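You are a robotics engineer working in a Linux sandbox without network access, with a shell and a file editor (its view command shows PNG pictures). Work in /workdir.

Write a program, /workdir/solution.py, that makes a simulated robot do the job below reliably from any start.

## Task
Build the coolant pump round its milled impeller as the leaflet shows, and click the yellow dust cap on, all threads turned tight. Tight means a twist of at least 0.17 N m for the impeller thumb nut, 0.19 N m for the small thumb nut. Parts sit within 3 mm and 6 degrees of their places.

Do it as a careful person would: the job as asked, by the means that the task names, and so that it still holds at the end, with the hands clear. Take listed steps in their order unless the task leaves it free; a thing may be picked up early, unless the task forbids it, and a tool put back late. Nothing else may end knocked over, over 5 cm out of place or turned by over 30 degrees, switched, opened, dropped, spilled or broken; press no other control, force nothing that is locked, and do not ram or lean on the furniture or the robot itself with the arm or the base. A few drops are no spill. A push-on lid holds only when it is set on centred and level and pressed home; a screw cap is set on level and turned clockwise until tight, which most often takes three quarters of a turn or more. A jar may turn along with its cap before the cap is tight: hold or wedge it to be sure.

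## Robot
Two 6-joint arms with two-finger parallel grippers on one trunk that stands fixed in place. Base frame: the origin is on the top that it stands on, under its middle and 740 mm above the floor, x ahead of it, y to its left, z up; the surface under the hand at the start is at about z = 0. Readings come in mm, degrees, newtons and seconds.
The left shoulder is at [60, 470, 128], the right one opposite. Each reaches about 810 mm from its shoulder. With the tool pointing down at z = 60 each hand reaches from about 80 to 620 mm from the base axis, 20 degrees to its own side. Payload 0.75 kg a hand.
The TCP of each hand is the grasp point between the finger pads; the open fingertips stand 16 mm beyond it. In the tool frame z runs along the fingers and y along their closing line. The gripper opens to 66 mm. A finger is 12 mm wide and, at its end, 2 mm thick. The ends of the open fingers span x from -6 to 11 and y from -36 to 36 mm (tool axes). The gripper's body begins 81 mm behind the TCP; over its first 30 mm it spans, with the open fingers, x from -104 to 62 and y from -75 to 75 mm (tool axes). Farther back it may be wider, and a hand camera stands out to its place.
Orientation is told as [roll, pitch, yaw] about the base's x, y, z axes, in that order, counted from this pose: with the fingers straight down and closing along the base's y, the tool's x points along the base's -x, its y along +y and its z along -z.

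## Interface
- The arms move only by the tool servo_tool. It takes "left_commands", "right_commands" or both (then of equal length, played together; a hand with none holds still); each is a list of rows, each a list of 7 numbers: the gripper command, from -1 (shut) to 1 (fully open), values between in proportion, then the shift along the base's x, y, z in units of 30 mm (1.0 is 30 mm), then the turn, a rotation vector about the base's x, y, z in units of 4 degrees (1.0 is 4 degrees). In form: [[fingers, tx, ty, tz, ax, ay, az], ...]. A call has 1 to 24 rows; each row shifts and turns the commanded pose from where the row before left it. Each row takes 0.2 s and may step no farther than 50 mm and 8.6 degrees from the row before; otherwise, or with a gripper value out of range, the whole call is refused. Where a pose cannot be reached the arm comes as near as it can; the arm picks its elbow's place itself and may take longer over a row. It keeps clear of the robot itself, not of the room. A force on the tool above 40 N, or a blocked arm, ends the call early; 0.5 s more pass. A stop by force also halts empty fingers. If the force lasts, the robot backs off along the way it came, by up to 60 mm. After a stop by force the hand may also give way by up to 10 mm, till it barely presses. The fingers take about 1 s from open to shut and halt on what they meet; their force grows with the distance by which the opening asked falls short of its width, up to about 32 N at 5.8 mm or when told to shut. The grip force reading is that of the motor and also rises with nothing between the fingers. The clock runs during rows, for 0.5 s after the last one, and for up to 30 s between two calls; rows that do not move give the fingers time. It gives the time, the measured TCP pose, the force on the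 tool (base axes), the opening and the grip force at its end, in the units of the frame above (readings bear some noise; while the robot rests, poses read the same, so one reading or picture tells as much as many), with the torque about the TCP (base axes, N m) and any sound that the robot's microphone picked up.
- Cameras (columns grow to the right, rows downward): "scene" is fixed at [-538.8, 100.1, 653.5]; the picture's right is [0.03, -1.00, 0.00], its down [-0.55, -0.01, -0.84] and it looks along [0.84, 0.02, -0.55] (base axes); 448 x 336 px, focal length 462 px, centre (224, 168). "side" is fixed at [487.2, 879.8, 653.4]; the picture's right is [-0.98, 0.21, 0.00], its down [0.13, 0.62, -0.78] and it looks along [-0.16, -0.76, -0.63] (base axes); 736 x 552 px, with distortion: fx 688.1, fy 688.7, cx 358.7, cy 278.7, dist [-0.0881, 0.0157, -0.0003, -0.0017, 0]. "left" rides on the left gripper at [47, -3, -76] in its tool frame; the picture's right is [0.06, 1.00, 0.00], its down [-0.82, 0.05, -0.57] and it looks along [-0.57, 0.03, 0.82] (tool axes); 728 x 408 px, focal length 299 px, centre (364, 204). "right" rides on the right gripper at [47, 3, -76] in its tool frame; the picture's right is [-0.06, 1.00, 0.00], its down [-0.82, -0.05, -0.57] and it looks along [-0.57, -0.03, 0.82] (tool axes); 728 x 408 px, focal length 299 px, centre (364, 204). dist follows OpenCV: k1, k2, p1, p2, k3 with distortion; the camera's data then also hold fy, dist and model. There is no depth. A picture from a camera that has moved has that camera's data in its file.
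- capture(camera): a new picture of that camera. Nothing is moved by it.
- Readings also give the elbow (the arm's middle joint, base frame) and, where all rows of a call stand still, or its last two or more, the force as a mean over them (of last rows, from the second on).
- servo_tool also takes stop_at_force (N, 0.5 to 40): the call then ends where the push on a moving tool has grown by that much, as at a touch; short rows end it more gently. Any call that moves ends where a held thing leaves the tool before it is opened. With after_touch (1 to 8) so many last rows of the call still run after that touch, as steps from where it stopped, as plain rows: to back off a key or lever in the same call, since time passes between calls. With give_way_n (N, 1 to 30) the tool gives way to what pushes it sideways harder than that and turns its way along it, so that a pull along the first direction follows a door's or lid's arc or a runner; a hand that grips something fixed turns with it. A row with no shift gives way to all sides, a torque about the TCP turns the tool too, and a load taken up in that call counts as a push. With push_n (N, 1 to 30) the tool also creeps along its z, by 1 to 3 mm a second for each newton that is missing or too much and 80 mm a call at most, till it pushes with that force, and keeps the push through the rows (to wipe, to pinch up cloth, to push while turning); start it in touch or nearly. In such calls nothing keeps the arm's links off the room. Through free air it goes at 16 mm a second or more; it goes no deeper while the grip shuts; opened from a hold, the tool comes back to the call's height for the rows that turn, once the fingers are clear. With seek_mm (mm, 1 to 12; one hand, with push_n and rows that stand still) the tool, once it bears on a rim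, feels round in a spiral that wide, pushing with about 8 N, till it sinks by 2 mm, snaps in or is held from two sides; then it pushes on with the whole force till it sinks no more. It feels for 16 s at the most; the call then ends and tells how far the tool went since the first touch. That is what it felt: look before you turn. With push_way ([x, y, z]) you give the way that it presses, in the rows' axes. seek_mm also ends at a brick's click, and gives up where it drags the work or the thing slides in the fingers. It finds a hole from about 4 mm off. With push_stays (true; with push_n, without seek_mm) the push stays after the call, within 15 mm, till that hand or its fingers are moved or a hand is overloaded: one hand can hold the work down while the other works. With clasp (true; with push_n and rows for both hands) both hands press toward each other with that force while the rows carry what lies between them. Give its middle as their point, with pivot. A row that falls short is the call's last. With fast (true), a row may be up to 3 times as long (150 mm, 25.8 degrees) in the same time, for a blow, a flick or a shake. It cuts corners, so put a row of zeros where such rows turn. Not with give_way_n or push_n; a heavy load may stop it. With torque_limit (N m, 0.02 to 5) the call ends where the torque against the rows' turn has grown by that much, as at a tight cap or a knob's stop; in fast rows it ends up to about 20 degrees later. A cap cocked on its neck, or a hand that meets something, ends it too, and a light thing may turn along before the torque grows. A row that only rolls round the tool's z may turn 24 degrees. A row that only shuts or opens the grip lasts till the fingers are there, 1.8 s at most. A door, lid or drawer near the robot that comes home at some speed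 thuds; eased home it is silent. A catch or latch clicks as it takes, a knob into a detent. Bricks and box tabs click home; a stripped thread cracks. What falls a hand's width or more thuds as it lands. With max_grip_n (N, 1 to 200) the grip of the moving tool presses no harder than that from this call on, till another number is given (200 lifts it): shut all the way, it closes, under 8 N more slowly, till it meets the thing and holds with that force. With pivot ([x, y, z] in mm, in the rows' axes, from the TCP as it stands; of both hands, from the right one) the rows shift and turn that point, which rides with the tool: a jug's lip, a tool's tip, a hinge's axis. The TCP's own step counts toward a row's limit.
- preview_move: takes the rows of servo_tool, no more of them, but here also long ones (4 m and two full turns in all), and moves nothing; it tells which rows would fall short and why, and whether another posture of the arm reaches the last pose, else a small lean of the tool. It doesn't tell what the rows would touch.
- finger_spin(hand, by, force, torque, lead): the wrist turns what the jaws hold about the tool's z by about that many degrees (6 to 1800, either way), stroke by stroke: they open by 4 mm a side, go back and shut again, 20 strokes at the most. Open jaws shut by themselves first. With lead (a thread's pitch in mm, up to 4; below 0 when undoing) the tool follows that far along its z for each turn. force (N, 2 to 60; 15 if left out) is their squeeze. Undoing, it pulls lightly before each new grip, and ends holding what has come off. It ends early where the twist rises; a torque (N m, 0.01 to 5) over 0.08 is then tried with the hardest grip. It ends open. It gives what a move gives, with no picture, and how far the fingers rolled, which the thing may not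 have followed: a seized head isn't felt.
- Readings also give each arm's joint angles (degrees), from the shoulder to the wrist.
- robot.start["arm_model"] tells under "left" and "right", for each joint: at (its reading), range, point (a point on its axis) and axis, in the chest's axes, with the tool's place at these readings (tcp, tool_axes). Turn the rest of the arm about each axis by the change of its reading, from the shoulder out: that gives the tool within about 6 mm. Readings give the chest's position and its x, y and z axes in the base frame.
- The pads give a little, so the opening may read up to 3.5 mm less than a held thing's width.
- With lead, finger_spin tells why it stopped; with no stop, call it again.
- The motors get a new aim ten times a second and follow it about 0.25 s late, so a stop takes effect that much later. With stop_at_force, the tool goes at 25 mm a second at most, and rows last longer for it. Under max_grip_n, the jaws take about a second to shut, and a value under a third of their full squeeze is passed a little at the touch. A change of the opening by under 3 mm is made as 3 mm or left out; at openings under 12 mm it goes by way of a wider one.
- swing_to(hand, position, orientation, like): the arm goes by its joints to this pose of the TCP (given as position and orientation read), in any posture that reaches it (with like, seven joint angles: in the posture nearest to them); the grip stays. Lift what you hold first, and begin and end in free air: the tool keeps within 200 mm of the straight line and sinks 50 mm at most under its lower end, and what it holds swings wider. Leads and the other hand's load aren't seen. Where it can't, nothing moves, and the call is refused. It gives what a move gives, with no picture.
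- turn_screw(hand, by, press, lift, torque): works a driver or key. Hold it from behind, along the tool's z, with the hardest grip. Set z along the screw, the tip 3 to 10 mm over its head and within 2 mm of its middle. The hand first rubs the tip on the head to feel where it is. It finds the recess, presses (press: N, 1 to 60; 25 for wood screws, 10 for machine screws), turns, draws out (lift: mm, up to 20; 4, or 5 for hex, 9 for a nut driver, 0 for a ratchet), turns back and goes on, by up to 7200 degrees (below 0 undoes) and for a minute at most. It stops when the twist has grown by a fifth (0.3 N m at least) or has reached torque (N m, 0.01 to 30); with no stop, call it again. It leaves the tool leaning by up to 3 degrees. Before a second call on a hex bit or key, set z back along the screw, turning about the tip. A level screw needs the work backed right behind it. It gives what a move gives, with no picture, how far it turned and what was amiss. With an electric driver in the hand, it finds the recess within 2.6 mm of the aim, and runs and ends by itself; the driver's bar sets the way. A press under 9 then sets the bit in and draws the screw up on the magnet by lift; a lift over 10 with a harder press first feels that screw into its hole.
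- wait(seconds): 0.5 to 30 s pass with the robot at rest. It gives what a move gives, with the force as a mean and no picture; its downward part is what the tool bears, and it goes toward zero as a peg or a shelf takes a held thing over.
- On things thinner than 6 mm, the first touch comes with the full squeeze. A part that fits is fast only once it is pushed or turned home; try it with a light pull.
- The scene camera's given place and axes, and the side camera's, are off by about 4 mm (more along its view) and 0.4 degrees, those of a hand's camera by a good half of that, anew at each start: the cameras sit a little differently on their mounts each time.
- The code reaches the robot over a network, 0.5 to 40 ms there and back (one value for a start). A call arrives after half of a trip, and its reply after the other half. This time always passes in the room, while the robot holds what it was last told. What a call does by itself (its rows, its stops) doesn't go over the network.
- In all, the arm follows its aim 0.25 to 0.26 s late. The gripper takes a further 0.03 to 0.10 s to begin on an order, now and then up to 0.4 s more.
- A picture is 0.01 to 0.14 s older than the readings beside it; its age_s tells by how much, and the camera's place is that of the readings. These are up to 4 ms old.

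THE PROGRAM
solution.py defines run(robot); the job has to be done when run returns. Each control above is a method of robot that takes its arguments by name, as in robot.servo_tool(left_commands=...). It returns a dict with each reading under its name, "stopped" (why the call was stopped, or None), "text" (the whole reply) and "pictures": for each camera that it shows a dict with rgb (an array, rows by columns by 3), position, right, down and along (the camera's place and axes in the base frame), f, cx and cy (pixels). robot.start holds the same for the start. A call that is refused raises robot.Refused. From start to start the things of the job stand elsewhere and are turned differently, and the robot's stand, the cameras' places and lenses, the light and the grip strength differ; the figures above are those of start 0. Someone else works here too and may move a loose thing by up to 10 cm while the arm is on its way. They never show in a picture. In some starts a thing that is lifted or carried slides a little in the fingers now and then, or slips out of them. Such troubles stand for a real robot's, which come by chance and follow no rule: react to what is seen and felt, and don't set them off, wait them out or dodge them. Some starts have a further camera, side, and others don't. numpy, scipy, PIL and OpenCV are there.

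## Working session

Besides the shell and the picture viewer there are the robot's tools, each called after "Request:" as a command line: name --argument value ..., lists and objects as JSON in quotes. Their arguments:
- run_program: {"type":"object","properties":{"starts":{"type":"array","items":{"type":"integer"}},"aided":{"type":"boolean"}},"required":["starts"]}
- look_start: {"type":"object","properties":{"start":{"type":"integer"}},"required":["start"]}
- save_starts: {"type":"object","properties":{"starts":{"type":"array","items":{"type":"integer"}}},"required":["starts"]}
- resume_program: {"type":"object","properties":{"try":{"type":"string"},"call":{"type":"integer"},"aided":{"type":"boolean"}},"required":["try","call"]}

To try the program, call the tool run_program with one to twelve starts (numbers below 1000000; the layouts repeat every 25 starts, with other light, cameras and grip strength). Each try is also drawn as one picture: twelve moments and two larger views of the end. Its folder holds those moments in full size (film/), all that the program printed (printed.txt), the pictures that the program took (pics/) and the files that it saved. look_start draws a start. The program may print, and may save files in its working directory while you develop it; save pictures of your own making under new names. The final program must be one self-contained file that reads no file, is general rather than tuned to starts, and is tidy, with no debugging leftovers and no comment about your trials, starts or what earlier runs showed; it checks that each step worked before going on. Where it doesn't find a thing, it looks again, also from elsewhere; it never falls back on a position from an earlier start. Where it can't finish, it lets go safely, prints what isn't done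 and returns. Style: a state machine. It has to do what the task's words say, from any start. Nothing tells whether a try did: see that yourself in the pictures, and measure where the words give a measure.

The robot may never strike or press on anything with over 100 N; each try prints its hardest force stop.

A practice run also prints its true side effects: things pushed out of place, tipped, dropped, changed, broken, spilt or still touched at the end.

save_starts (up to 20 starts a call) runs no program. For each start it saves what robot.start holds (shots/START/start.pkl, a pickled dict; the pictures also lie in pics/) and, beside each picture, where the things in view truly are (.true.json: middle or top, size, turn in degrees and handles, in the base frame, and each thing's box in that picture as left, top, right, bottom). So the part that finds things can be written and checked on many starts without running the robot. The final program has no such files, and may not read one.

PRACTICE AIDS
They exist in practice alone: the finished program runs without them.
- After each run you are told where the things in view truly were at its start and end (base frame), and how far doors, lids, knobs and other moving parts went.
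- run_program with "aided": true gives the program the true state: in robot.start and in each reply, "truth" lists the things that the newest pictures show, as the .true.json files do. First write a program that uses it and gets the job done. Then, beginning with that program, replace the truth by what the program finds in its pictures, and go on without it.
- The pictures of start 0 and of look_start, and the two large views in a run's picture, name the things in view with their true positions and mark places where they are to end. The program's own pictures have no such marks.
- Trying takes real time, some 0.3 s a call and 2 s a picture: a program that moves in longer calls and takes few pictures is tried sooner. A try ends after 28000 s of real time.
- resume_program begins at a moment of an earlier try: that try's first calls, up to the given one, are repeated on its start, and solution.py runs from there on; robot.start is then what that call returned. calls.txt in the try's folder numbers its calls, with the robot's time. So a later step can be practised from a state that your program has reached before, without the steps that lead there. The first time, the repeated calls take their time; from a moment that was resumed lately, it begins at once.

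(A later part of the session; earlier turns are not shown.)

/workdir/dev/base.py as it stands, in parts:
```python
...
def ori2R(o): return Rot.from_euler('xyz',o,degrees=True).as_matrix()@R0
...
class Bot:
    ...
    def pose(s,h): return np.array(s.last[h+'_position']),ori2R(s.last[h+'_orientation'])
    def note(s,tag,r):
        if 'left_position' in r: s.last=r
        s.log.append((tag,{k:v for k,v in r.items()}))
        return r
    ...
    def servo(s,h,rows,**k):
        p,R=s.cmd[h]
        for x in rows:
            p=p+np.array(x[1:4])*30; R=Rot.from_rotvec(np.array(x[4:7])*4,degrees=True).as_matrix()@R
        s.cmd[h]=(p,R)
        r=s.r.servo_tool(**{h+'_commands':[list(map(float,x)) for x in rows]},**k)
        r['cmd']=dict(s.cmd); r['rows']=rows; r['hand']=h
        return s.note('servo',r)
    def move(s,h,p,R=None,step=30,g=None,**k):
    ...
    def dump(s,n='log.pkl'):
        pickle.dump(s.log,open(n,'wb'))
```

```bash
cd /workdir; cat >> dev/base.py <<'E'
J6=[0,1,3,4,5,6]
class Kin:
    def __init__(s,start,h):
        m=start['arm_model'][h]; c=np.array([0,0,128.])
        s.q0=np.array(m['at'])[J6]; s.pt=np.array(m['point'])[J6]+c; a=np.array(m['axis'])[J6]; s.ax=a/np.linalg.norm(a,axis=1)[:,None]
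        s.p0=np.array(m['tcp'])+c; s.R0=Rot.from_matrix(np.array(m['tool_axes']).T).as_matrix(); s.rng=np.array(m['range'])[J6]
    def fk(s,q,jac=False):
        R=np.eye(3); t=np.zeros(3); A=[];P=[]
        for i in range(6):
            A.append(R@s.ax[i]); P.append(R@s.pt[i]+t)
            r=cv2.Rodrigues(s.ax[i]*np.radians(q[i]-s.q0[i]))[0]
            t=t+R@(s.pt[i]-r@s.pt[i]); R=R@r
        p=R@s.p0+t; R=R@s.R0
        if not jac: return p,R
        A=np.array(A);P=np.array(P)
        return p,R,np.r_[np.cross(A,p-P).T*np.pi/180,A.T],A,P
    def ik(s,p,R,q):
        q=np.array(q,float)
        for _ in range(50):
            a,B,J,_,_=s.fk(q,True); e=np.r_[p-a,Rot.from_matrix(R@B.T).as_rotvec(degrees=True)]
            if np.abs(e).max()<1e-4: break
            d=np.linalg.solve(J.T@J+1e-4*np.eye(6),J.T@e); q+=d*min(1,15/np.abs(d).max())
        return q
E
python3 - <<'E'
import sys; sys.path.insert(0,'dev')
from base import *
np.set_printoptions(suppress=True,precision=2,linewidth=170)
st=pickle.load(open('shots/0/start.pkl','rb')); L=pickle.load(open('runs/004_start0/log.pkl','rb'))
K={h:Kin(st,h) for h in ('left','right')}
for h in K:
    p,R,J,A,P=K[h].fk(np.zeros(6),True); print(h,p,'\n',R,'\n',A,'\n',P)
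n=0
prev={}
for t,r in L:
    if t!='servo':continue
    h=r['hand']; q=np.array(r[h+'_joint angles'])[J6]
    qi=K[h].ik(np.array(r[h+'_position']),ori2R(r[h+'_orientation']),q); qc=K[h].ik(*r['cmd'][h],q)
    n+=1
    if n<16 or h=='right': print(h,q,qi-q,'err',qi-qc,'mv',(qi-prev.get(h,qi)).round(0))
    prev[h]=qi
E
```

```text
left [119.37 469.9  927.85] 
 [[ 1.  0. -0.]
 [-0.  1. -0.]
 [ 0.  0.  1.]] 
 [[ 0.  0. -1.]
 [-0.  1.  0.]
 [-0.  1. -0.]
 [-0.  0. -1.]
 [ 0.  1.  0.]
 [ 0.  0. -1.]] 
 [[ 60.   470.    80.  ]
 [ 60.   470.   128.  ]
 [119.54 469.98 428.06]
 [119.54 469.98 628.14]
 [119.52 469.98 728.04]
 [119.5  469.95 832.84]]
right [ 119.42 -469.99  927.67] 
 [[ 1. -0. -0.]
 [ 0.  1.  0.]
 [ 0. -0.  1.]] 
 [[ 0.  0.  1.]
 [ 0.  1.  0.]
 [ 0.  1.  0.]
 [ 0.  0.  1.]
 [-0.  1. -0.]
 [ 0.  0.  1.]] 
 [[  60.   -470.     80.  ]
 [  60.   -470.    128.  ]
 [ 119.6  -470.02  428.02]
 [ 119.6  -470.01  627.99]
 [ 119.55 -469.97  727.95]
 [ 119.53 -469.94  832.76]]
right [ 32.3 -23.6 102.4   0.1 101.5  32.2] [ 0.04 -0.04  0.05 -0.06 -0.05  0.  ] err [-0.11  0.48 -1.41  0.23  0.54 -0.06] mv [0. 0. 0. 0. 0. 0.]
left [55.8 12.3 87.6  0.1 79.2 55.5] [ 0.02 -0.02 -0.02 -0.02  0.02 -0.05] err [-0.18 -1.11  0.15  0.04  0.02 -0.49] mv [0. 0. 0. 0. 0. 0.]
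left [57.9 14.6 85.6  0.8 80.2 -1.8] [-0.01 -0.06 -0.01  0.   -0.06  0.01] err [-0.5  -0.61  0.7   0.81  0.13 -0.13] mv [  2.   2.  -2.   1.   1. -57.]
left [ 60.1  14.7  86.4   1.   80.5 -59.5] [-0.01  0.01 -0.04 -0.06  0.08  0.08] err [-0.62  1.49 -1.31  0.99  1.45 -0.1 ] mv [  2.   0.   1.   0.   0. -58.]
left [  60.7   12.5   90.6    0.2   80.1 -109. ] [ 0.03 -0.01 -0.05  0.05  0.01 -0.  ] err [-0.23  2.42 -1.55  0.3   2.29  0.08] mv [  1.  -2.   4.  -1.  -0. -50.]
left [  58.4   12.4   90.8    0.2   78.2 -111.6] [ 0.01  0.01 -0.04  0.06  0.03 -0.  ] err [ 0.08  0.4  -1.58  0.31  2.59  0.11] mv [-2. -0.  0.  0. -2. -3.]
left [ 58.1  12.4  91.3   0.7  77.5 -62.8] [-0.02  0.05 -0.03  0.   -0.   -0.03] err [-0.23  0.44 -1.06  0.75  1.82 -1.11] mv [-0.  0.  1.  0. -1. 49.]
left [57.9 12.4 92.2  0.7 76.2 -2.7] [-0.01 -0.01  0.12  0.08 -0.03 -0.05] err [-0.42  0.38 -0.01  0.79  0.47 -1.01] mv [-0. -0.  1.  0. -1. 60.]
left [58.2 12.4 92.8  0.3 75.4 57.8] [-0.03  0.02 -0.    0.01 -0.08  0.04] err [-0.14  0.43  0.45  0.27 -0.35 -0.41] mv [ 0.  0.  0. -0. -1. 61.]
left [ 58.8  12.4  92.8  -0.9  75.7 118.6] [-0.05 -0.03  0.05  0.05 -0.01  0.03] err [ 0.43  0.37  0.49 -0.89  0.07  0.37] mv [ 1. -0.  0. -1.  0. 61.]
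left [ 72.2  26.9  73.8 -22.6  99.9 132.1] [ 0.   -0.05  0.01 -0.03 -0.04 -0.03] err [ 0.29 -0.64  1.   -0.46 -0.12  0.14] mv [ 13.  14. -19. -22.  24.  13.]
left [ 76.6   5.3 107.2 -32.9  65.2  89.8] [ 0.03 -0.04  0.13  0.04 -0.02  0.03] err [ 0.46  1.08  0.03 -0.4   0.55  0.5 ] mv [  4. -22.  34. -10. -35. -42.]
left [ 57.5  -9.  123.3   3.   37.   -4.8] [-0.01 -0.09  0.12  0.01 -0.1  -0.02] err [-0.03  0.84 -0.26  0.92  0.56 -0.96] mv [-19. -14.  16.  36. -28. -95.]
left [ 40.1   5.5 105.5  32.6  68.2 -92. ] [ 0.04  0.    0.01 -0.02  0.04 -0.01] err [-0.07  0.   -0.08  0.26  1.47  0.31] mv [-17.  15. -18.  30.  31. -87.]
left [ 40.1   5.7 101.4  31.7  73.1 -89.3] [-0.01 -0.05  0.06  0.05 -0.04  0.  ] err [-0.12  1.92 -0.38  0.54  1.59 -0.09] mv [-0.  0. -4. -1.  5.  3.]
right [59.8 19.1 74.4  0.6 86.5 30. ] [ 0.   -0.03 -0.02 -0.05  0.01  0.02] err [-0.34 -1.4   1.29  0.53  0.03 -0.07] mv [ 27.  43. -28.   1. -15.  -2.]
right [59.9 23.2 85.3  0.6 70.9 29.8] [-0.01  0.   -0.05 -0.01  0.03  0.05] err [-0.25 -1.15 -0.29  0.57  0.78 -0.24] mv [  0.   4.  11.   0. -16.  -0.]
right [55.  41.7 57.2  8.9 98.8 25.3] [ 0.04 -0.04  0.07 -0.03 -0.07  0.06] err [ 0.07 -2.    3.02  0.42 -1.55  0.26] mv [ -5.  18. -28.   8.  28.  -4.]
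right [ 59.6   4.2 124.1   4.4  18.6  -4.4] [ 0.04 -0.02  0.02 -0.04 -0.11  0.08] err [-0.57  0.4  -0.14  4.8   1.49 -4.86] mv [  5. -37.  67.  -5. -80. -30.]
right [ 59.7  -4.4 114.8   2.2  36.8  -1.9] [ 0.01  0.07 -0.02 -0.12  0.02  0.11] err [-0.51  0.85  0.4   2.3   0.97 -2.09] mv [ 0. -9. -9. -2. 18.  3.]
right [ 70.8  -5.4 107.3   0.   78.1  40.6] [ 0.01  0.03 -0.07 -0.04 -0.   -0.03] err [-0.14 -0.63  0.5  -0.07  0.05 -0.32] mv [11. -1. -8. -2. 41. 42.]
right [ 70.8  -0.3 118.    0.2  61.4  40.9] [ 0.02 -0.02 -0.03  0.07 -0.   -0.06] err [-0.13 -1.63 -0.04  0.24  0.7  -0.05] mv [  0.   5.  11.   0. -17.   0.]
right [ 61.8  13.9 102.2  10.7  80.5  28.6] [-0.04  0.07  0.04  0.05 -0.02 -0.05] err [-0.09 -1.73  1.59  0.2  -0.55 -0.  ] mv [ -9.  14. -16.  10.  19. -12.]
right [ 78.5 -20.7 147.8 -26.5  22.5  40.8] [-0.02  0.05 -0.03  0.07 -0.07 -0.11] err [-0.87 -0.64 -0.74  5.48  1.39 -5.47] mv [ 17. -35.  46. -37. -58.  12.]
right [ 78.5 -29.8 137.  -14.4  41.2  26.2] [-0.    0.05  0.03 -0.11 -0.13  0.13] err [-0.85  0.57  0.55  2.1  -0.56 -2.24] mv [  0.  -9. -11.  12.  19. -14.]
right [89.5  3.4 96.4 -0.5 79.5 59.4] [ 0.04  0.09 -0.02 -0.01 -0.01  0.08] err [ 0.16 -1.17  0.95 -0.55 -0.44  0.15] mv [ 11.  33. -41.  14.  38.  33.]
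right [ 89.5  10.7 108.6  -0.3  59.6  59.6] [ 0.02 -0.04  0.12  0.01 -0.06  0.01] err [ 0.13 -1.54  0.03 -0.33  0.41  0.29] mv [ -0.   7.  12.   0. -20.   0.]
right [78.7 21.2 96.1 15.  76.  43.4] [-0.03  0.02  0.01  0.01  0.02 -0.  ] err [ 0.43 -1.63  1.41 -0.22 -0.56  0.61] mv [-11.  11. -13.  15.  16. -16.]
right [104.7  -1.9 136.4 -51.7  30.6  87.1] [ 0.02 -0.02 -0.03  0.09  0.03  0.03] err [-0.32 -0.07 -0.23  2.17  0.46 -1.92] mv [ 26. -23.  40. -67. -45.  44.]
right [105.  -14.4 125.  -32.   49.   61.3] [ 0.01  0.03 -0.02 -0.12  0.01  0.1 ] err [-0.03  0.62  0.59  0.3  -0.13 -0.48] mv [  0. -12. -11.  19.  18. -26.]
```

```bash
cd /workdir; cat dev/base.py > solution.py; cat >> solution.py <<'E'
def run(robot):
    b=Bot(robot); K=Kin(robot.start,'left'); h='left'
    np.set_printoptions(suppress=True,precision=2,linewidth=200)
    def sh(tag):
        r=b.last; q=np.array(r[h+'_joint angles'])[J6]; p,R=b.pose(h)
        qi=K.ik(p,R,q); qc=K.ik(*b.cmd[h],q)
        print(f'{tag:10s}',r['time'],'p',p,'e',p-b.cmd[h][0],'q',qi,'qe',qi-qc,'F',r[h+'_ft_force'],r[h+'_wrist_torque'])
    def st(d,n=1,w=(0,0,0),tag=None): b.servo(h,[[1,*(np.array(d)/30/n),*(np.array(w)/4/n)]]*n); sh(tag or str(d))
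    try:
        b.move('right',[250,-350,280])
        b.move(h,[276,120,170],ori2R([0,0,-45])); sh('go')
        for i in range(2): st([0,0,0])
        b.note('wait',robot.wait(seconds=3)); sh('wait')
        for ax in range(3):
            for sg,n in ((1,6),(-1,10),(1,4)):
                for i in range(n): st(np.eye(3)[ax]*sg*(1.5 if ax<2 else 4))
        for i in range(3):
            st([0,0,60],4); st([0,0,0]); st([0,0,-60],4); st([0,0,0])
        for ax in range(3):
            for sg,n in ((1,3),(-1,6),(1,3)):
                for i in range(n): st([0,0,0],1,np.eye(3)[ax]*sg,tag=f'rot{ax} {sg}')
    finally:
        b.dump()
E
```

```text
(no output)
```

Request:
run_program --starts '[0]'

```text
start 0: the program ran to its end; ended at 94 s after 113 calls; force stops 0; side effects: none; picture: runs/005_start0/film.png
truly, at the start (base frame, mm): shaft seal middle [609.0, 191.0, 5.0], turned 0.0 degrees; bronze spacer middle [145.0, 35.0, 5.0], turned -26.0 degrees; milled impeller middle [306.0, 442.0, 16.0], turned -29.0 degrees; dowel pin middle [172.0, -135.0, 24.0], turned -101.0 degrees; dowel pin middle [162.0, -184.0, 24.0], turned -101.0 degrees; pump casing middle [511.0, 108.0, 20.0], turned -141.0 degrees; inlet cover middle [289.0, -71.0, 19.0], turned -121.0 degrees; impeller thumb nut middle [406.0, 254.0, 11.0], turned -31.0 degrees; dust cap middle [64.0, -91.0, 7.0], turned 64.0 degrees; small thumb nut middle [72.0, 71.0, 8.0], turned 156.0 degrees; small thumb nut middle [150.0, 179.0, 8.0], turned -86.0 degrees; small thumb nut middle [51.0, 225.0, 8.0], turned 68.0 degrees; pump pedestal middle [276.0, 120.0, 51.0], turned -135.0 degrees; leaflet middle [548.0, -122.0, 133.0], turned -135.0 degrees; dowel holder middle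 [167.0, -160.0, 10.0], turned -101.0 degrees
truly, at the end (base frame, mm): shaft seal middle [609.0, 191.0, 5.0], turned 0.0 degrees; bronze spacer middle [145.0, 35.0, 5.0], turned -26.0 degrees; milled impeller middle [306.0, 442.0, 16.0], turned -29.0 degrees; dowel pin middle [172.0, -135.0, 24.0], turned -101.0 degrees; dowel pin middle [162.0, -184.0, 24.0], turned -101.0 degrees; pump casing middle [511.0, 108.0, 20.0], turned -141.0 degrees; inlet cover middle [289.0, -71.0, 19.0], turned -121.0 degrees; impeller thumb nut middle [406.0, 254.0, 11.0], turned -31.0 degrees; dust cap middle [64.0, -91.0, 7.0], turned 64.0 degrees; small thumb nut middle [72.0, 71.0, 8.0], turned 156.0 degrees; small thumb nut middle [150.0, 179.0, 8.0], turned -86.0 degrees; small thumb nut middle [51.0, 225.0, 8.0], turned 68.0 degrees; pump pedestal middle [276.0, 120.0, 51.0], turned -135.0 degrees; dowel holder middle [167.0, -160.0, 10.0], turned -101.0 degrees; leaflet middle [548.0, -122.0, 133.0], turned -135.0 degrees
1, -0.01]
rot1 1     83.9 p [274.2 121.5 163.2] e [-1.8  1.5 -6.8] q [58.6  10.82 88.5  -0.39 81.23 13.62] qe [-0.12  0.46  0.68  0.47 -0.11 -0.19] F [-1.5, 2.6, -4.2] [-0.1, -0.17, -0.03]
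rot1 1     84.7 p [273.6 122.1 164.5] e [-2.4  2.1 -5.5] q [58.3  10.79 88.29  0.29 81.72 13.21] qe [-0.01  0.08  0.96  0.28 -0.28 -0.05] F [-4.5, 5.5, -6.7] [-0.17, -0.23, 0.0]
rot2 1     85.4 p [273.6 121.8 166.1] e [-2.4  1.8 -3.9] q [58.18 10.74 88.05  0.59 81.93 13.65] qe [-0.13  0.03  0.72  0.58 -0.06 -0.61] F [-5.1, 6.3, -5.5] [-0.2, -0.26, -0.04]
rot2 1     86.2 p [274.1 122.  166.2] e [-1.9  2.  -3.8] q [57.99 10.78 87.98  0.82 82.01 14.43] qe [-0.32  0.07  0.64  0.81  0.01 -0.83] F [1.0, -2.0, -0.8] [0.09, 0.1, -0.02]
rot2 1     86.9 p [274.8 121.4 166.2] e [-1.2  1.4 -3.8] q [57.97 10.81 87.94  0.78 81.81 15.52] qe [-0.33  0.1   0.6   0.77 -0.19 -0.74] F [3.1, -4.4, 1.2] [0.19, 0.25, -0.02]
rot2 -1    87.9 p [274.1 122.4 166.5] e [-1.9  2.4 -3.5] q [57.99 10.78 87.92  0.76 82.18 14.94] qe [-0.31  0.07  0.58  0.75  0.18 -0.32] F [-2.4, 3.7, -1.4] [0.07, 0.1, 0.01]
rot2 -1    88.6 p [274.3 122.2 166.6] e [-1.7  2.2 -3.4] q [58.   10.78 87.91  0.72 82.11 13.96] qe [-0.3   0.07  0.57  0.71  0.11 -0.3 ] F [-0.8, 0.6, -0.7] [0.24, 0.24, 0.06]
rot2 -1    89.4 p [274.5 122.  166.7] e [-1.5  2.  -3.3] q [58.01 10.77 87.9   0.68 82.04 13.17] qe [-0.3   0.06  0.56  0.68  0.04 -0.09] F [-1.8, 1.1, -1.0] [0.19, 0.26, 0.06]
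rot2 -1    90.1 p [275.2 122.2 166.8] e [-0.8  2.2 -3.2] q [57.83 10.78 87.86  0.87 82.04 11.86] qe [-0.48  0.07  0.52  0.86  0.04 -0.4 ] F [-3.4, 3.7, -3.2] [-0.1, -0.06, 0.02]
rot2 -1    90.8 p [275.5 122.3 167.3] e [-0.5  2.3 -2.7] q [57.85 10.74 87.82  0.74 82.06 11.  ] qe [-0.46  0.03  0.48  0.73  0.06 -0.26] F [-1.5, 2.4, -1.9] [0.05, -0.09, -0.05]
rot2 -1    91.6 p [275.  122.6 167.6] e [-1.   2.6 -2.4] q [57.86 10.84 87.63  0.78 82.46 10.01] qe [-0.45  0.13  0.29  0.77  0.46 -0.25] F [-3.2, 5.3, -4.4] [-0.11, -0.07, 0.02]
rot2 1     92.3 p [275.6 121.8 167.6] e [-0.4  1.8 -2.4] q [57.87 10.83 87.64  0.73 82.16 10.43] qe [-0.44  0.12  0.3   0.72  0.16 -0.83] F [-0.8, 1.5, -0.4] [-0.11, -0.02, 0.0]
rot2 1     93.1 p [275.  122.8 167.9] e [-1.   2.8 -2.1] q [57.85 10.72 87.74  0.78 82.35 11.4 ] qe [-0.46  0.01  0.4   0.77  0.35 -0.87] F [-4.8, 7.3, -5.1] [-0.27, -0.18, -0.05]
rot2 1     93.8 p [275.5 121.8 167.7] e [-0.5  1.8 -2.3] q [57.88 10.8  87.66  0.75 82.14 12.33] qe [-0.43  0.09  0.33  0.74  0.14 -0.93] F [2.1, -3.0, 0.5] [0.22, 0.22, 0.01]
```

```bash
cd /workdir; cat runs/005_start0/printed.txt
```

```text
go         4.1 p [277.9 122.8 177.1] e [1.9 2.8 7.1] q [57.59  9.9  87.09  0.6  82.51 13.06] qe [-0.72 -0.81 -0.25  0.6   0.51 -0.2 ] F [2.7, -0.8, 5.3] [0.33, 0.1, 0.01]
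[0, 0, 0]  4.9 p [277.7 122.3 176.2] e [1.7 2.3 6.2] q [57.64 10.05 87.06  0.63 82.49 13.01] qe [-0.67 -0.66 -0.28  0.62  0.49 -0.25] F [1.7, -1.2, 6.3] [0.34, 0.08, -0.01]
[0, 0, 0]  5.6 p [277.6 122.3 175.9] e [1.6 2.3 5.9] q [57.65 10.04 87.12  0.63 82.43 13.02] qe [-0.66 -0.66 -0.22  0.62  0.43 -0.24] F [1.2, -0.5, 5.0] [0.3, 0.05, 0.01]
wait       9.1 p [277.  122.6 175. ] e [1.  2.6 5. ] q [57.69 10.02 87.32  0.65 82.35 13.06] qe [-0.62 -0.69 -0.01  0.64  0.35 -0.21] F [0.4, 0.9, 3.2] [0.26, 0.03, 0.04]
[1.5 0.  0. ] 9.9 p [277.  122.6 174.8] e [-0.5  2.6  4.8] q [57.69 10.03 87.35  0.65 82.31 12.85] qe [-0.44 -0.83  0.23  0.64  0.25 -0.23] F [-0.4, 1.4, 2.3] [0.16, 0.0, 0.01]
[1.5 0.  0. ] 10.6 p [277.3 122.6 174.2] e [-1.7  2.6  4.2] q [57.64 10.14 87.32  0.67 82.34 12.61] qe [-0.31 -0.87  0.4   0.67  0.22 -0.3 ] F [-4.1, 5.3, 0.4] [0.09, -0.01, 0.04]
[1.5 0.  0. ] 11.4 p [278.4 123.1 173.6] e [-2.1  3.1  3.6] q [57.46 10.25 87.28  0.7  82.36 12.42] qe [-0.32 -0.91  0.57  0.69  0.19 -0.31] F [-4.7, 6.8, -0.1] [0.13, 0.01, 0.01]
[1.5 0.  0. ] 12.1 p [279.1 123.4 171.8] e [-2.9  3.4  1.8] q [57.38 10.47 87.33  0.64 82.32 12.35] qe [-0.22 -0.85  0.84  0.63  0.08 -0.2 ] F [-8.0, 9.4, -4.2] [-0.02, -0.06, 0.02]
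[1.5 0.  0. ] 12.9 p [281.4 123.6 172.3] e [-2.1  3.6  2.3] q [57.06 10.58 87.07  0.72 82.34 12.02] qe [-0.37 -0.89  0.8   0.71  0.04 -0.36] F [-7.5, 11.7, -5.2] [-0.19, -0.22, 0.02]
[1.5 0.  0. ] 13.6 p [282.3 123.7 172.2] e [-2.7  3.7  2.2] q [56.95 10.66 86.98  0.72 82.35 11.91] qe [-0.3  -0.97  0.93  0.71 -0.01 -0.3 ] F [-9.0, 11.4, -5.0] [-0.23, -0.22, 0.01]
[-1.5 -0.  -0. ] 14.4 p [282.5 123.5 171.8] e [-1.   3.5  1.8] q [56.93 10.79 86.88  0.74 82.42 11.89] qe [-0.5  -0.68  0.61  0.73  0.13 -0.49] F [-6.5, 10.9, -2.6] [0.01, -0.11, -0.01]
[-1.5 -0.  -0. ] 15.1 p [282.5 123.4 171.9] e [0.5 3.4 1.9] q [56.94 10.8  86.84  0.74 82.45 12.  ] qe [-0.66 -0.52  0.35  0.73  0.21 -0.56] F [-1.3, 3.4, 0.0] [-0.01, -0.09, -0.01]
[-1.5 -0.  -0. ] 15.9 p [281.4 122.8 171.9] e [0.9 2.8 1.9] q [57.11 10.78 86.87  0.74 82.44 12.17] qe [-0.67 -0.38  0.17  0.73  0.26 -0.56] F [0.3, 0.3, 1.4] [0.02, -0.03, -0.03]
[-1.5 -0.  -0. ] 16.6 p [279.9 121.8 171.5] e [0.9 1.8 1.5] q [57.41 10.81 86.9   0.64 82.39 12.48] qe [-0.54 -0.2  -0.01  0.63  0.27 -0.43] F [4.3, -4.7, 4.3] [0.12, 0.02, -0.04]
[-1.5 -0.  -0. ] 17.4 p [278.1 121.5 171. ] e [0.6 1.5 1. ] q [57.62 10.82 86.99  0.69 82.49 12.69] qe [-0.51 -0.04 -0.14  0.68  0.43 -0.4 ] F [4.4, -5.8, 4.7] [0.23, 0.11, -0.01]
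[-1.5 -0.  -0. ] 18.1 p [277.7 121.5 170.7] e [1.7 1.5 0.7] q [57.67 10.79 87.1   0.69 82.42 12.73] qe [-0.64  0.08 -0.24  0.68  0.42 -0.53] F [3.9, -6.4, 4.7] [0.22, 0.1, -0.03]
[-1.5 -0.  -0. ] 18.9 p [275.7 121.3 169.6] e [ 1.2  1.3 -0.4] q [57.9  10.78 87.33  0.73 82.39 12.95] qe [-0.59  0.22 -0.22  0.73  0.45 -0.49] F [4.7, -6.9, 2.9] [0.1, 0.04, -0.03]
[-1.5 -0.  -0. ] 19.6 p [274.4 120.6 169.5] e [ 1.4  0.6 -0.5] q [58.1  10.76 87.37  0.74 82.36 13.16] qe [-0.56  0.35 -0.38  0.73  0.48 -0.46] F [5.4, -8.2, 4.3] [0.16, 0.03, -0.04]
[-1.5 -0.  -0. ] 20.4 p [272.7 121.4 166.8] e [ 1.2  1.4 -3.2] q [58.25 10.81 87.82  0.73 82.27 13.3 ] qe [-0.6   0.55 -0.13  0.73  0.44 -0.5 ] F [6.4, -9.4, 3.8] [0.29, 0.12, -0.01]
[-1.5 -0.  -0. ] 21.1 p [271.1 121.1 166.1] e [ 1.1  1.1 -3.9] q [58.45 10.78 87.99  0.76 82.22 13.5 ] qe [-0.58  0.67 -0.16  0.75  0.44 -0.48] F [6.5, -9.6, 3.9] [0.29, 0.15, -0.05]
[1.5 0.  0. ] 21.8 p [271.  121.2 166.1] e [-0.5  1.2 -3.9] q [58.45 10.76 88.03  0.76 82.21 13.5 ] qe [-0.39  0.5   0.08  0.75  0.38 -0.3 ] F [4.8, -7.4, 2.3] [0.17, 0.05, -0.01]
[1.5 0.  0. ] 22.6 p [271.7 121.6 166. ] e [-1.3  1.6 -4. ] q [58.34 10.77 88.04  0.76 82.19 13.39] qe [-0.33  0.36  0.29  0.75  0.31 -0.23] F [1.8, -3.1, 0.5] [0.12, 0.02, 0.03]
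[1.5 0.  0. ] 23.3 p [272.  121.7 166.1] e [-2.5  1.7 -3.9] q [58.3  10.78 88.    0.76 82.22 13.35] qe [-0.19  0.22  0.46  0.75  0.28 -0.09] F [-0.6, 0.5, -1.9] [0.09, -0.04, 0.0]
[1.5 0.  0. ] 24.1 p [273.7 122.2 166.7] e [-2.3  2.2 -3.3] q [58.08 10.72 87.97  0.71 82.12 13.14] qe [-0.23  0.01  0.63  0.7   0.12 -0.12] F [-5.5, 7.1, -4.7] [-0.19, -0.19, 0.01]
[0.  1.5 0. ] 24.8 p [273.9 122.2 166.9] e [-2.1  0.7 -3.1] q [58.06 10.73 87.91  0.71 82.17 13.11] qe [-0.14  0.27  0.23  0.7   0.26 -0.04] F [-2.3, 1.6, -1.6] [0.01, -0.07, 0.02]
[0.  1.5 0. ] 25.6 p [275.  122.7 166.9] e [-1.  -0.3 -3.1] q [57.89 10.76 87.86  0.7  82.18 12.95] qe [-0.2   0.54 -0.14  0.7   0.37 -0.09] F [3.8, -8.2, 3.8] [0.28, 0.09, 0.0]
[0.  1.5 0. ] 26.3 p [275.3 123.7 166.3] e [-0.7 -0.8 -3.7] q [57.77 10.72 88.05  0.72 82.14 12.82] qe [-0.21  0.74 -0.29  0.72  0.42 -0.11] F [5.7, -10.8, 3.1] [0.16, 0.07, 0.01]
[0.  1.5 0. ] 27.1 p [275.  125.3 164.4] e [-1.  -0.7 -5.6] q [57.7  10.7  88.45  0.69 82.08 12.66] qe [-0.16  0.96 -0.22  0.68  0.45 -0.16] F [6.6, -11.5, 2.8] [0.22, 0.09, 0.04]
[0.  1.5 0. ] 27.8 p [275.8 126.  164. ] e [-0.2 -1.5 -6. ] q [57.54 10.74 88.46  0.71 82.12 12.5 ] qe [-0.21  1.24 -0.54  0.7   0.57 -0.21] F [6.7, -12.2, 3.2] [0.17, 0.04, 0.01]
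[0.  1.5 0. ] 28.6 p [275.5 128.  161.8] e [-0.5 -1.  -8.2] q [57.45 10.67 88.99  0.67 81.98 12.4 ] qe [-0.19  1.41 -0.33  0.67  0.52 -0.19] F [7.6, -13.8, 3.8] [0.24, 0.14, 0.02]
[-0.  -1.5 -0. ] 29.3 p [275.5 128.1 161.8] e [-0.5  0.6 -8.2] q [57.44 10.65 89.02  0.67 81.97 12.39] qe [-0.31  1.15  0.02  0.67  0.42 -0.31] F [4.6, -7.5, 0.1] [0.22, 0.1, -0.03]
[-0.  -1.5 -0. ] 30.1 p [275.5 128.  161.9] e [-0.5  2.  -8.1] q [57.4  10.65 89.    0.77 81.97 12.34] qe [-0.47  0.91  0.33  0.77  0.33 -0.48] F [1.5, -2.6, -3.0] [0.13, 0.01, -0.03]
[-0.  -1.5 -0. ] 30.8 p [275.5 127.9 162.1] e [-0.5  3.4 -7.9] q [57.41 10.6  89.04  0.75 81.89 12.46] qe [-0.56  0.62  0.7   0.75  0.16 -0.47] F [-0.8, 2.3, -5.4] [0.01, -0.06, -0.03]
[-0.  -1.5 -0. ] 31.6 p [275.3 126.3 163.7] e [-0.7  3.3 -6.3] q [57.59 10.59 88.73  0.69 81.9  12.64] qe [-0.5   0.36  0.73  0.68  0.09 -0.4 ] F [-1.8, 6.0, -5.3] [-0.11, -0.11, -0.03]
[-0.  -1.5 -0. ] 32.3 p [275.4 124.2 166.2] e [-0.6  2.7 -3.8] q [57.73 10.58 88.25  0.7  81.98 12.79] qe [-0.47  0.12  0.58  0.7   0.07 -0.36] F [-3.4, 7.6, -5.8] [-0.21, -0.22, -0.01]
[-0.  -1.5 -0. ] 33.0 p [275.2 123.3 167.1] e [-0.8  3.3 -2.9] q [57.79 10.6  88.05  0.78 82.04 12.83] qe [-0.52 -0.11  0.71  0.77  0.04 -0.43] F [-5.1, 9.8, -5.5] [-0.16, -0.15, -0.03]
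[-0.  -1.5 -0. ] 33.8 p [274.9 122.3 168.1] e [-1.1  3.8 -1.9] q [57.92 10.58 87.89  0.73 82.03 12.97] qe [-0.5  -0.38  0.89  0.73 -0.07 -0.4 ] F [-3.8, 9.6, -5.2] [-0.12, -0.13, -0.02]
[-0.  -1.5 -0. ] 34.5 p [274.8 120.4 170. ] e [-1.2  3.4  0. ] q [58.06 10.61 87.48  0.76 82.09 13.11] qe [-0.47 -0.59  0.82  0.76 -0.1  -0.37] F [-5.4, 11.1, -5.4] [-0.24, -0.17, -0.05]
[-0.  -1.5 -0. ] 35.3 p [274.8 119.5 170.9] e [-1.2  4.   0.9] q [58.13 10.67 87.22  0.74 82.19 13.19] qe [-0.5  -0.78  0.91  0.73 -0.1  -0.4 ] F [-7.0, 12.4, -5.6] [-0.24, -0.18, -0.04]
[-0.  -1.5 -0. ] 36.0 p [274.8 118.2 171.7] e [-1.2  4.2  1.7] q [58.24 10.79 86.9   0.72 82.29 13.3 ] qe [-0.5  -0.9   0.93  0.71 -0.09 -0.4 ] F [-6.4, 12.7, -5.7] [-0.27, -0.18, 0.0]
[0.  1.5 0. ] 36.8 p [274.8 117.8 171.8] e [-1.2  2.3  1.8] q [58.27 10.86 86.79  0.72 82.33 13.33] qe [-0.36 -0.59  0.48  0.71  0.05 -0.26] F [-5.3, 8.3, -3.0] [-0.22, -0.18, -0.01]
[0.  1.5 0. ] 37.5 p [274.8 117.8 171.8] e [-1.2  0.8  1.8] q [58.27 10.86 86.79  0.72 82.33 13.33] qe [-0.26 -0.34  0.13  0.71  0.15 -0.15] F [-0.9, 1.5, 0.2] [-0.09, -0.09, 0.02]
[0.  1.5 0. ] 38.3 p [274.9 118.  171.7] e [-1.1 -0.5  1.7] q [58.23 10.9  86.75  0.74 82.43 13.29] qe [-0.19 -0.05 -0.25  0.73  0.34 -0.08] F [0.4, -3.5, 3.3] [0.01, 0.02, 0.06]
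[0.  1.5 0. ] 39.0 p [275.  119.2 170.2] e [-1.  -0.8  0.2] q [58.11 10.88 87.06  0.79 82.33 13.16] qe [-0.2   0.18 -0.28  0.78  0.33 -0.1 ] F [3.1, -6.5, 5.9] [0.13, 0.07, 0.01]
[0. 0. 4.] 39.8 p [274.3 120.8 169.9] e [-1.7  0.8 -4.1] q [58.11 10.92 87.07  0.71 82.82 13.18] qe [-0.19  0.31  0.36  0.7   0.08 -0.08] F [-2.4, 1.9, -3.7] [-0.25, -0.18, 0.02]
[0. 0. 4.] 40.5 p [274.4 121.5 172.7] e [-1.6  1.5 -5.3] q [58.03 10.87 86.6   0.75 83.53 13.1 ] qe [-0.28  0.36  0.53  0.74  0.07 -0.17] F [-4.6, 5.9, -6.2] [-0.27, -0.15, 0.02]
[0. 0. 4.] 41.3 p [274.4 121.9 175.6] e [-1.6  1.9 -6.4] q [57.98 10.87 86.05  0.79 84.28 13.05] qe [-0.33  0.44  0.64  0.79  0.08 -0.21] F [-4.5, 4.6, -6.1] [-0.23, -0.17, 0.02]
[0. 0. 4.] 42.0 p [274.3 121.9 178.8] e [-1.7  1.9 -7.2] q [58.02 10.87 85.44  0.72 85.01 13.11] qe [-0.28  0.51  0.69  0.71  0.07 -0.15] F [-2.1, 3.8, -6.7] [-0.25, -0.17, 0.02]
[0. 0. 4.] 42.8 p [274.5 121.8 182.3] e [-1.5  1.8 -7.7] q [58.   10.9  84.72  0.74 85.79 13.09] qe [-0.31  0.61  0.65  0.73  0.11 -0.17] F [-3.2, 2.8, -7.3] [-0.24, -0.22, -0.01]
[0. 0. 4.] 43.5 p [274.2 122.1 185.1] e [-1.8  2.1 -8.9] q [58.01 10.77 84.37  0.74 86.28 13.01] qe [-0.3   0.53  0.98  0.73 -0.15 -0.25] F [-2.2, 3.8, -6.9] [-0.26, -0.17, 0.02]
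[-0. -0. -4.] 44.2 p [274.5 121.6 185.3] e [-1.5  1.6 -4.7] q [58.02 10.81 84.27  0.72 86.24 13.13] qe [-0.29  0.52  0.19  0.71  0.56 -0.14] F [3.7, -4.3, 0.9] [0.27, 0.16, 0.03]
[-0. -0. -4.] 45.0 p [275.4 120.3 183.4] e [-0.6  0.3 -2.6] q [57.97 10.79 84.65  0.8  85.34 13.06] qe [-0.33  0.44 -0.1   0.79  0.4  -0.2 ] F [5.3, -8.1, 6.0] [0.25, 0.16, -0.01]
[-0. -0. -4.] 45.7 p [275.9 119.9 180.6] e [-0.1 -0.1 -1.4] q [57.97 10.83 85.14  0.75 84.63 13.05] qe [-0.34  0.4  -0.28  0.75  0.42 -0.21] F [4.9, -8.2, 5.4] [0.27, 0.16, 0.03]
[-0. -0. -4.] 46.5 p [275.7 120.1 177.3] e [-0.3  0.1 -0.7] q [57.99 10.78 85.84  0.73 83.88 13.06] qe [-0.32  0.27 -0.23  0.73  0.41 -0.2 ] F [5.2, -7.9, 4.6] [0.27, 0.16, 0.05]
[-0. -0. -4.] 47.2 p [275.9 120.  174. ] e [-0.1  0.   0. ] q [57.98 10.83 86.4   0.71 83.16 13.05] qe [-0.33  0.22 -0.31  0.7   0.43 -0.21] F [3.9, -6.1, 4.6] [0.29, 0.12, 0.01]
[-0. -0. -4.] 48.0 p [275.8 120.1 171. ] e [-0.2  0.1  1. ] q [57.95 10.8  87.02  0.79 82.45 13.  ] qe [-0.36  0.09 -0.31  0.78  0.45 -0.26] F [3.2, -5.9, 4.2] [0.25, 0.1, -0.01]
[-0. -0. -4.] 48.7 p [275.5 120.5 167.3] e [-0.5  0.5  1.3] q [57.96 10.8  87.73  0.79 81.74 13.  ] qe [-0.35 -0.02 -0.22  0.78  0.47 -0.27] F [2.9, -5.8, 4.0] [0.25, 0.11, -0.01]
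[-0. -0. -4.] 49.5 p [275.3 120.4 164.1] e [-0.7  0.4  2.1] q [58.   10.83 88.31  0.77 81.04 13.03] qe [-0.31 -0.11 -0.25  0.76  0.49 -0.23] F [3.5, -4.0, 5.1] [0.25, 0.1, 0.03]
[-0. -0. -4.] 50.2 p [275.3 120.8 160.5] e [-0.7  0.8  2.5] q [57.98 10.82 89.03  0.74 80.23 13.11] qe [-0.33 -0.26 -0.12  0.74  0.41 -0.15] F [3.2, -5.1, 4.7] [0.28, 0.16, -0.03]
[-0. -0. -4.] 51.0 p [275.1 121.  157.7] e [-0.9  1.   3.7] q [58.   10.79 89.6   0.72 79.59 13.12] qe [-0.31 -0.42 -0.13  0.72  0.49 -0.14] F [2.3, -3.5, 5.7] [0.27, 0.16, 0.04]
[0. 0. 4.] 51.7 p [274.8 121.5 157.6] e [-1.2  1.5 -0.4] q [57.97 10.82 89.59  0.77 79.77 13.09] qe [-0.33 -0.26  0.44  0.76 -0.05 -0.17] F [-2.9, 5.0, -2.0] [-0.26, -0.19, 0.01]
[0. 0. 4.] 52.5 p [274.  122.9 158.6] e [-2.   2.9 -3.4] q [57.96 10.81 89.41  0.78 80.47 13.08] qe [-0.35 -0.13  0.85  0.78 -0.07 -0.18] F [-4.8, 8.4, -5.3] [-0.24, -0.18, 0.04]
[0. 0. 4.] 53.2 p [273.9 122.9 161.6] e [-2.1  2.9 -4.4] q [57.99 10.85 88.78  0.73 81.28 13.04] qe [-0.31  0.03  0.82  0.72  0.01 -0.22] F [-4.9, 6.8, -6.4] [-0.22, -0.18, 0.0]
[0. 0. 4.] 54.0 p [273.7 122.9 164.4] e [-2.3  2.9 -5.6] q [58.01 10.8  88.29  0.75 81.9  13.05] qe [-0.3   0.1   0.96  0.75 -0.1  -0.21] F [-3.0, 5.9, -6.8] [-0.23, -0.18, 0.0]
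[0, 0, 60] 55.3 p [275.  120.4 222.1] e [-1.   0.4 -7.9] q [58.02 10.78 77.27  0.79 93.15 13.01] qe [-0.29  0.57  0.73  0.78 -0.15 -0.25] F [-4.0, 4.9, -7.4] [-0.2, -0.15, 0.03]
[0, 0, 0]  56.1 p [274.9 120.5 222.7] e [-1.1  0.5 -7.3] q [58.02 10.76 77.18  0.79 93.25 13.02] qe [-0.29  0.55  0.65  0.78 -0.05 -0.24] F [-3.8, 4.5, -7.0] [-0.22, -0.18, 0.01]
[0, 0, -60] 57.4 p [275.4 120.5 170.2] e [-0.6  0.5  0.2] q [58.   10.79 87.18  0.71 82.42 13.06] qe [-0.31  0.09 -0.15  0.7   0.42 -0.2 ] F [4.3, -6.6, 4.7] [0.23, 0.13, 0.0]
[0, 0, 0]  58.2 p [275.2 120.6 169.5] e [-0.8  0.6 -0.5] q [58.02 10.78 87.34  0.71 82.27 13.08] qe [-0.29  0.07  0.01  0.7   0.28 -0.18] F [3.5, -5.9, 4.3] [0.26, 0.16, 0.03]
[0, 0, 60] 59.5 p [275.  120.7 221.5] e [-1.   0.7 -8.5] q [58.03 10.81 77.34  0.71 93.16 13.02] qe [-0.28  0.6   0.81  0.71 -0.14 -0.24] F [-2.9, 4.8, -7.6] [-0.21, -0.16, 0.02]
[0, 0, 0]  60.2 p [275.1 120.8 221.9] e [-0.9  0.8 -8.1] q [58.01 10.81 77.27  0.71 93.24 13.  ] qe [-0.3   0.6   0.74  0.71 -0.06 -0.26] F [-2.7, 4.7, -6.5] [-0.27, -0.16, -0.06]
[0, 0, -60] 61.6 p [275.2 120.7 170.1] e [-0.8  0.7  0.1] q [58.   10.81 87.18  0.73 82.5  13.06] qe [-0.31  0.1  -0.15  0.73  0.5  -0.2 ] F [4.4, -7.3, 4.9] [0.25, 0.11, 0.02]
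[0, 0, 0]  62.4 p [275.2 120.8 169.6] e [-0.8  0.8 -0.4] q [57.99 10.81 87.28  0.73 82.4  13.05] qe [-0.31  0.1  -0.05  0.73  0.4  -0.21] F [3.9, -6.2, 4.1] [0.29, 0.14, 0.02]
[0, 0, 60] 63.7 p [275.4 120.5 222.8] e [-0.6  0.5 -7.2] q [57.97 10.75 77.18  0.76 93.17 12.97] qe [-0.33  0.53  0.65  0.76 -0.13 -0.29] F [-4.7, 6.0, -7.4] [-0.23, -0.13, 0.04]
[0, 0, 0]  64.4 p [275.3 120.4 223.5] e [-0.7  0.4 -6.5] q [57.99 10.76 77.03  0.76 93.31 12.99] qe [-0.31  0.55  0.5   0.76  0.01 -0.27] F [-4.9, 5.6, -7.3] [-0.25, -0.14, -0.01]
[0, 0, -60] 65.8 p [275.3 121.  171.3] e [-0.7  1.   1.3] q [57.93 10.66 87.16  0.81 82.55 12.98] qe [-0.38 -0.05 -0.18  0.8   0.56 -0.28] F [3.4, -5.5, 4.2] [0.23, 0.14, 0.06]
[0, 0, 0]  66.5 p [275.4 121.1 170.8] e [-0.6  1.1  0.8] q [57.91 10.67 87.25  0.81 82.46 12.96] qe [-0.4  -0.04 -0.09  0.8   0.46 -0.3 ] F [3.4, -6.2, 4.4] [0.28, 0.16, 0.04]
rot0 1     67.3 p [275.8 123.2 170.7] e [-0.2  3.2  0.7] q [57.9  10.7  87.21  0.41 82.96 13.  ] qe [-0.66 -0.57  0.66  0.93 -0.11 -0.58] F [-2.0, 4.9, -3.1] [-0.32, -0.1, 0.0]
rot0 1     68.0 p [274.8 123.9 171.7] e [-1.2  3.9  1.7] q [58.22 11.03 86.58 -0.11 84.11 13.38] qe [-0.59 -0.83  0.82  0.93 -0.03 -0.51] F [-6.9, 13.1, -5.7] [-0.27, -0.09, -0.02]
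rot0 1     68.9 p [274.9 123.6 171.8] e [-1.1  3.6  1.8] q [58.49 11.59 85.81 -0.65 85.07 13.59] qe [-0.56 -0.85  0.83  0.9  -0.14 -0.58] F [-7.1, 12.0, -4.9] [-0.26, -0.04, -0.01]
rot0 -1    69.6 p [275.5 121.5 171.6] e [-0.5  1.5  1.6] q [58.54 11.64 85.76 -0.57 84.54 13.64] qe [-0.28 -0.22 -0.01  0.47  0.4  -0.25] F [0.4, -2.2, 3.7] [0.31, 0.04, 0.02]
rot0 -1    70.4 p [275.1 120.1 167. ] e [-0.9  0.1 -3. ] q [58.5  11.61 86.68 -0.17 83.14 13.57] qe [-0.07  0.33  0.13  0.34  0.07 -0.02] F [5.2, -9.3, 3.7] [0.32, 0.07, 0.03]
rot0 -1    71.1 p [275.2 119.4 165.5] e [-0.8 -0.6 -4.5] q [58.27 11.62 86.95  0.38 82.62 13.17] qe [-0.04  0.91 -0.39  0.38  0.62 -0.09] F [5.5, -11.0, 4.3] [0.32, 0.09, -0.01]
rot0 -1    71.9 p [275.5 120.  161.1] e [-0.5  0.  -8.9] q [57.96 11.54 87.91  0.85 81.53 12.79] qe [-0.09  1.4  -0.21  0.3   0.6  -0.13] F [7.5, -14.5, 2.1] [0.34, 0.09, 0.02]
rot0 -1    72.6 p [275.4 119.9 161. ] e [-0.6 -0.1 -9. ] q [57.63 10.97 88.73  1.58 80.42 12.13] qe [-0.16  1.39 -0.18  0.49  0.55 -0.44] F [8.2, -14.7, 3.1] [0.24, 0.07, -0.02]
rot0 -1    73.4 p [275.  119.4 161.2] e [-1.  -0.6 -8.8] q [57.41 10.45 89.44  2.23 79.39 11.76] qe [-0.12  1.41 -0.25  0.58  0.6  -0.43] F [8.3, -14.3, 3.0] [0.32, 0.04, 0.03]
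rot0 1     74.1 p [274.2 120.5 161.1] e [-1.8  0.5 -8.9] q [57.43 10.46 89.43  2.21 79.79 11.8 ] qe [-0.36  0.88  0.52  1.12 -0.07 -0.77] F [0.5, -1.8, -5.6] [-0.31, -0.11, 0.07]
rot0 1     74.9 p [275.  122.5 163.5] e [-1.   2.5 -6.5] q [57.47 10.5  88.89  1.6  80.82 11.98] qe [-0.58  0.36  0.77  1.06 -0.11 -0.95] F [-3.5, 5.7, -6.3] [-0.3, -0.08, 0.03]
rot0 1     75.6 p [274.7 122.9 167.3] e [-1.3  2.9 -2.7] q [57.75 10.51 88.15  1.05 81.88 12.35] qe [-0.56 -0.2   0.81  1.04 -0.12 -0.91] F [-3.3, 7.7, -4.9] [-0.32, -0.1, 0.0]
rot1 1     76.4 p [273.8 122.6 169.5] e [-2.2  2.6 -0.5] q [57.71 10.49 87.75  1.38 82.43 12.18] qe [-0.19 -0.57  0.9   0.52 -0.23 -0.55] F [-7.1, 9.3, -5.7] [-0.19, -0.27, 0.02]
rot1 1     77.1 p [274.1 122.5 171.9] e [-1.9  2.5  1.9] q [57.3  10.7  87.02  2.17 83.3  11.9 ] qe [-0.19 -0.73  0.65  0.47 -0.03 -0.33] F [-8.3, 12.2, -6.1] [-0.15, -0.23, -0.02]
rot1 1     78.0 p [274.2 122.5 172. ] e [-1.8  2.5  2. ] q [56.92 10.81 86.87  2.92 83.51 11.36] qe [-0.16 -0.98  0.98  0.38 -0.5  -0.38] F [-6.1, 6.6, -2.9] [-0.2, -0.23, 0.02]
rot1 -1    78.7 p [275.2 124.  171.9] e [-0.8  4.   1.9] q [56.91 10.87 86.79  2.46 83.82 11.5 ] qe [-0.58 -0.55  0.43  0.76  0.48 -0.73] F [-4.1, 7.6, -0.6] [0.1, 0.15, -0.03]
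rot1 -1    79.4 p [276.4 121.6 171.9] e [0.4 1.6 1.9] q [57.27 10.93 86.69  1.81 83.17 11.91] qe [-0.63 -0.14 -0.16  0.95  0.51 -0.83] F [3.3, -3.0, 4.1] [0.21, 0.23, -0.06]
rot1 -1    80.2 p [275.8 121.  170.3] e [-0.2  1.   0.3] q [57.85 10.87 87.06  0.85 82.64 12.7 ] qe [-0.46  0.16 -0.27  0.84  0.64 -0.57] F [4.9, -6.0, 4.2] [0.21, 0.23, -0.02]
rot1 -1    80.9 p [276.6 121.4 167.5] e [ 0.6  1.4 -2.5] q [58.09 10.87 87.6   0.1  81.97 13.03] qe [-0.63  0.51 -0.23  0.96  0.63 -0.77] F [6.2, -8.1, 5.1] [0.2, 0.23, -0.02]
rot1 -1    81.7 p [276.2 120.7 164.2] e [ 0.2  0.7 -5.8] q [58.62 10.84 88.28 -0.8  81.02 13.7 ] qe [-0.52  0.82 -0.03  0.93  0.32 -0.66] F [7.6, -10.9, 2.6] [0.22, 0.22, 0.02]
rot1 -1    82.4 p [276.2 120.6 162.3] e [ 0.2  0.6 -7.7] q [59.04 10.85 88.64 -1.66 80.56 14.38] qe [-0.52  1.17 -0.15  0.95  0.51 -0.56] F [8.9, -11.9, 2.0] [0.18, 0.21, -0.04]
rot1 1     83.2 p [274.8 119.9 162.2] e [-1.2 -0.1 -7.8] q [59.11 10.85 88.66 -1.34 80.57 14.39] qe [-0.04  0.83  0.35  0.39 -0.13  0.02] F [5.1, -8.7, -0.2] [0.0, -0.11, -0.01]
rot1 1     83.9 p [274.2 121.5 163.2] e [-1.8  1.5 -6.8] q [58.6  10.82 88.5  -0.39 81.23 13.62] qe [-0.12  0.46  0.68  0.47 -0.11 -0.19] F [-1.5, 2.6, -4.2] [-0.1, -0.17, -0.03]
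rot1 1     84.7 p [273.6 122.1 164.5] e [-2.4  2.1 -5.5] q [58.3  10.79 88.29  0.29 81.72 13.21] qe [-0.01  0.08  0.96  0.28 -0.28 -0.05] F [-4.5, 5.5, -6.7] [-0.17, -0.23, 0.0]
rot2 1     85.4 p [273.6 121.8 166.1] e [-2.4  1.8 -3.9] q [58.18 10.74 88.05  0.59 81.93 13.65] qe [-0.13  0.03  0.72  0.58 -0.06 -0.61] F [-5.1, 6.3, -5.5] [-0.2, -0.26, -0.04]
rot2 1     86.2 p [274.1 122.  166.2] e [-1.9  2.  -3.8] q [57.99 10.78 87.98  0.82 82.01 14.43] qe [-0.32  0.07  0.64  0.81  0.01 -0.83] F [1.0, -2.0, -0.8] [0.09, 0.1, -0.02]
rot2 1     86.9 p [274.8 121.4 166.2] e [-1.2  1.4 -3.8] q [57.97 10.81 87.94  0.78 81.81 15.52] qe [-0.33  0.1   0.6   0.77 -0.19 -0.74] F [3.1, -4.4, 1.2] [0.19, 0.25, -0.02]
rot2 -1    87.9 p [274.1 122.4 166.5] e [-1.9  2.4 -3.5] q [57.99 10.78 87.92  0.76 82.18 14.94] qe [-0.31  0.07  0.58  0.75  0.18 -0.32] F [-2.4, 3.7, -1.4] [0.07, 0.1, 0.01]
rot2 -1    88.6 p [274.3 122.2 166.6] e [-1.7  2.2 -3.4] q [58.   10.78 87.91  0.72 82.11 13.96] qe [-0.3   0.07  0.57  0.71  0.11 -0.3 ] F [-0.8, 0.6, -0.7] [0.24, 0.24, 0.06]
rot2 -1    89.4 p [274.5 122.  166.7] e [-1.5  2.  -3.3] q [58.01 10.77 87.9   0.68 82.04 13.17] qe [-0.3   0.06  0.56  0.68  0.04 -0.09] F [-1.8, 1.1, -1.0] [0.19, 0.26, 0.06]
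rot2 -1    90.1 p [275.2 122.2 166.8] e [-0.8  2.2 -3.2] q [57.83 10.78 87.86  0.87 82.04 11.86] qe [-0.48  0.07  0.52  0.86  0.04 -0.4 ] F [-3.4, 3.7, -3.2] [-0.1, -0.06, 0.02]
rot2 -1    90.8 p [275.5 122.3 167.3] e [-0.5  2.3 -2.7] q [57.85 10.74 87.82  0.74 82.06 11.  ] qe [-0.46  0.03  0.48  0.73  0.06 -0.26] F [-1.5, 2.4, -1.9] [0.05, -0.09, -0.05]
rot2 -1    91.6 p [275.  122.6 167.6] e [-1.   2.6 -2.4] q [57.86 10.84 87.63  0.78 82.46 10.01] qe [-0.45  0.13  0.29  0.77  0.46 -0.25] F [-3.2, 5.3, -4.4] [-0.11, -0.07, 0.02]
rot2 1     92.3 p [275.6 121.8 167.6] e [-0.4  1.8 -2.4] q [57.87 10.83 87.64  0.73 82.16 10.43] qe [-0.44  0.12  0.3   0.72  0.16 -0.83] F [-0.8, 1.5, -0.4] [-0.11, -0.02, 0.0]
rot2 1     93.1 p [275.  122.8 167.9] e [-1.   2.8 -2.1] q [57.85 10.72 87.74  0.78 82.35 11.4 ] qe [-0.46  0.01  0.4   0.77  0.35 -0.87] F [-4.8, 7.3, -5.1] [-0.27, -0.18, -0.05]
rot2 1     93.8 p [275.5 121.8 167.7] e [-0.5  1.8 -2.3] q [57.88 10.8  87.66  0.75 82.14 12.33] qe [-0.43  0.09  0.33  0.74  0.14 -0.93] F [2.1, -3.0, 0.5] [0.22, 0.22, 0.01]
```

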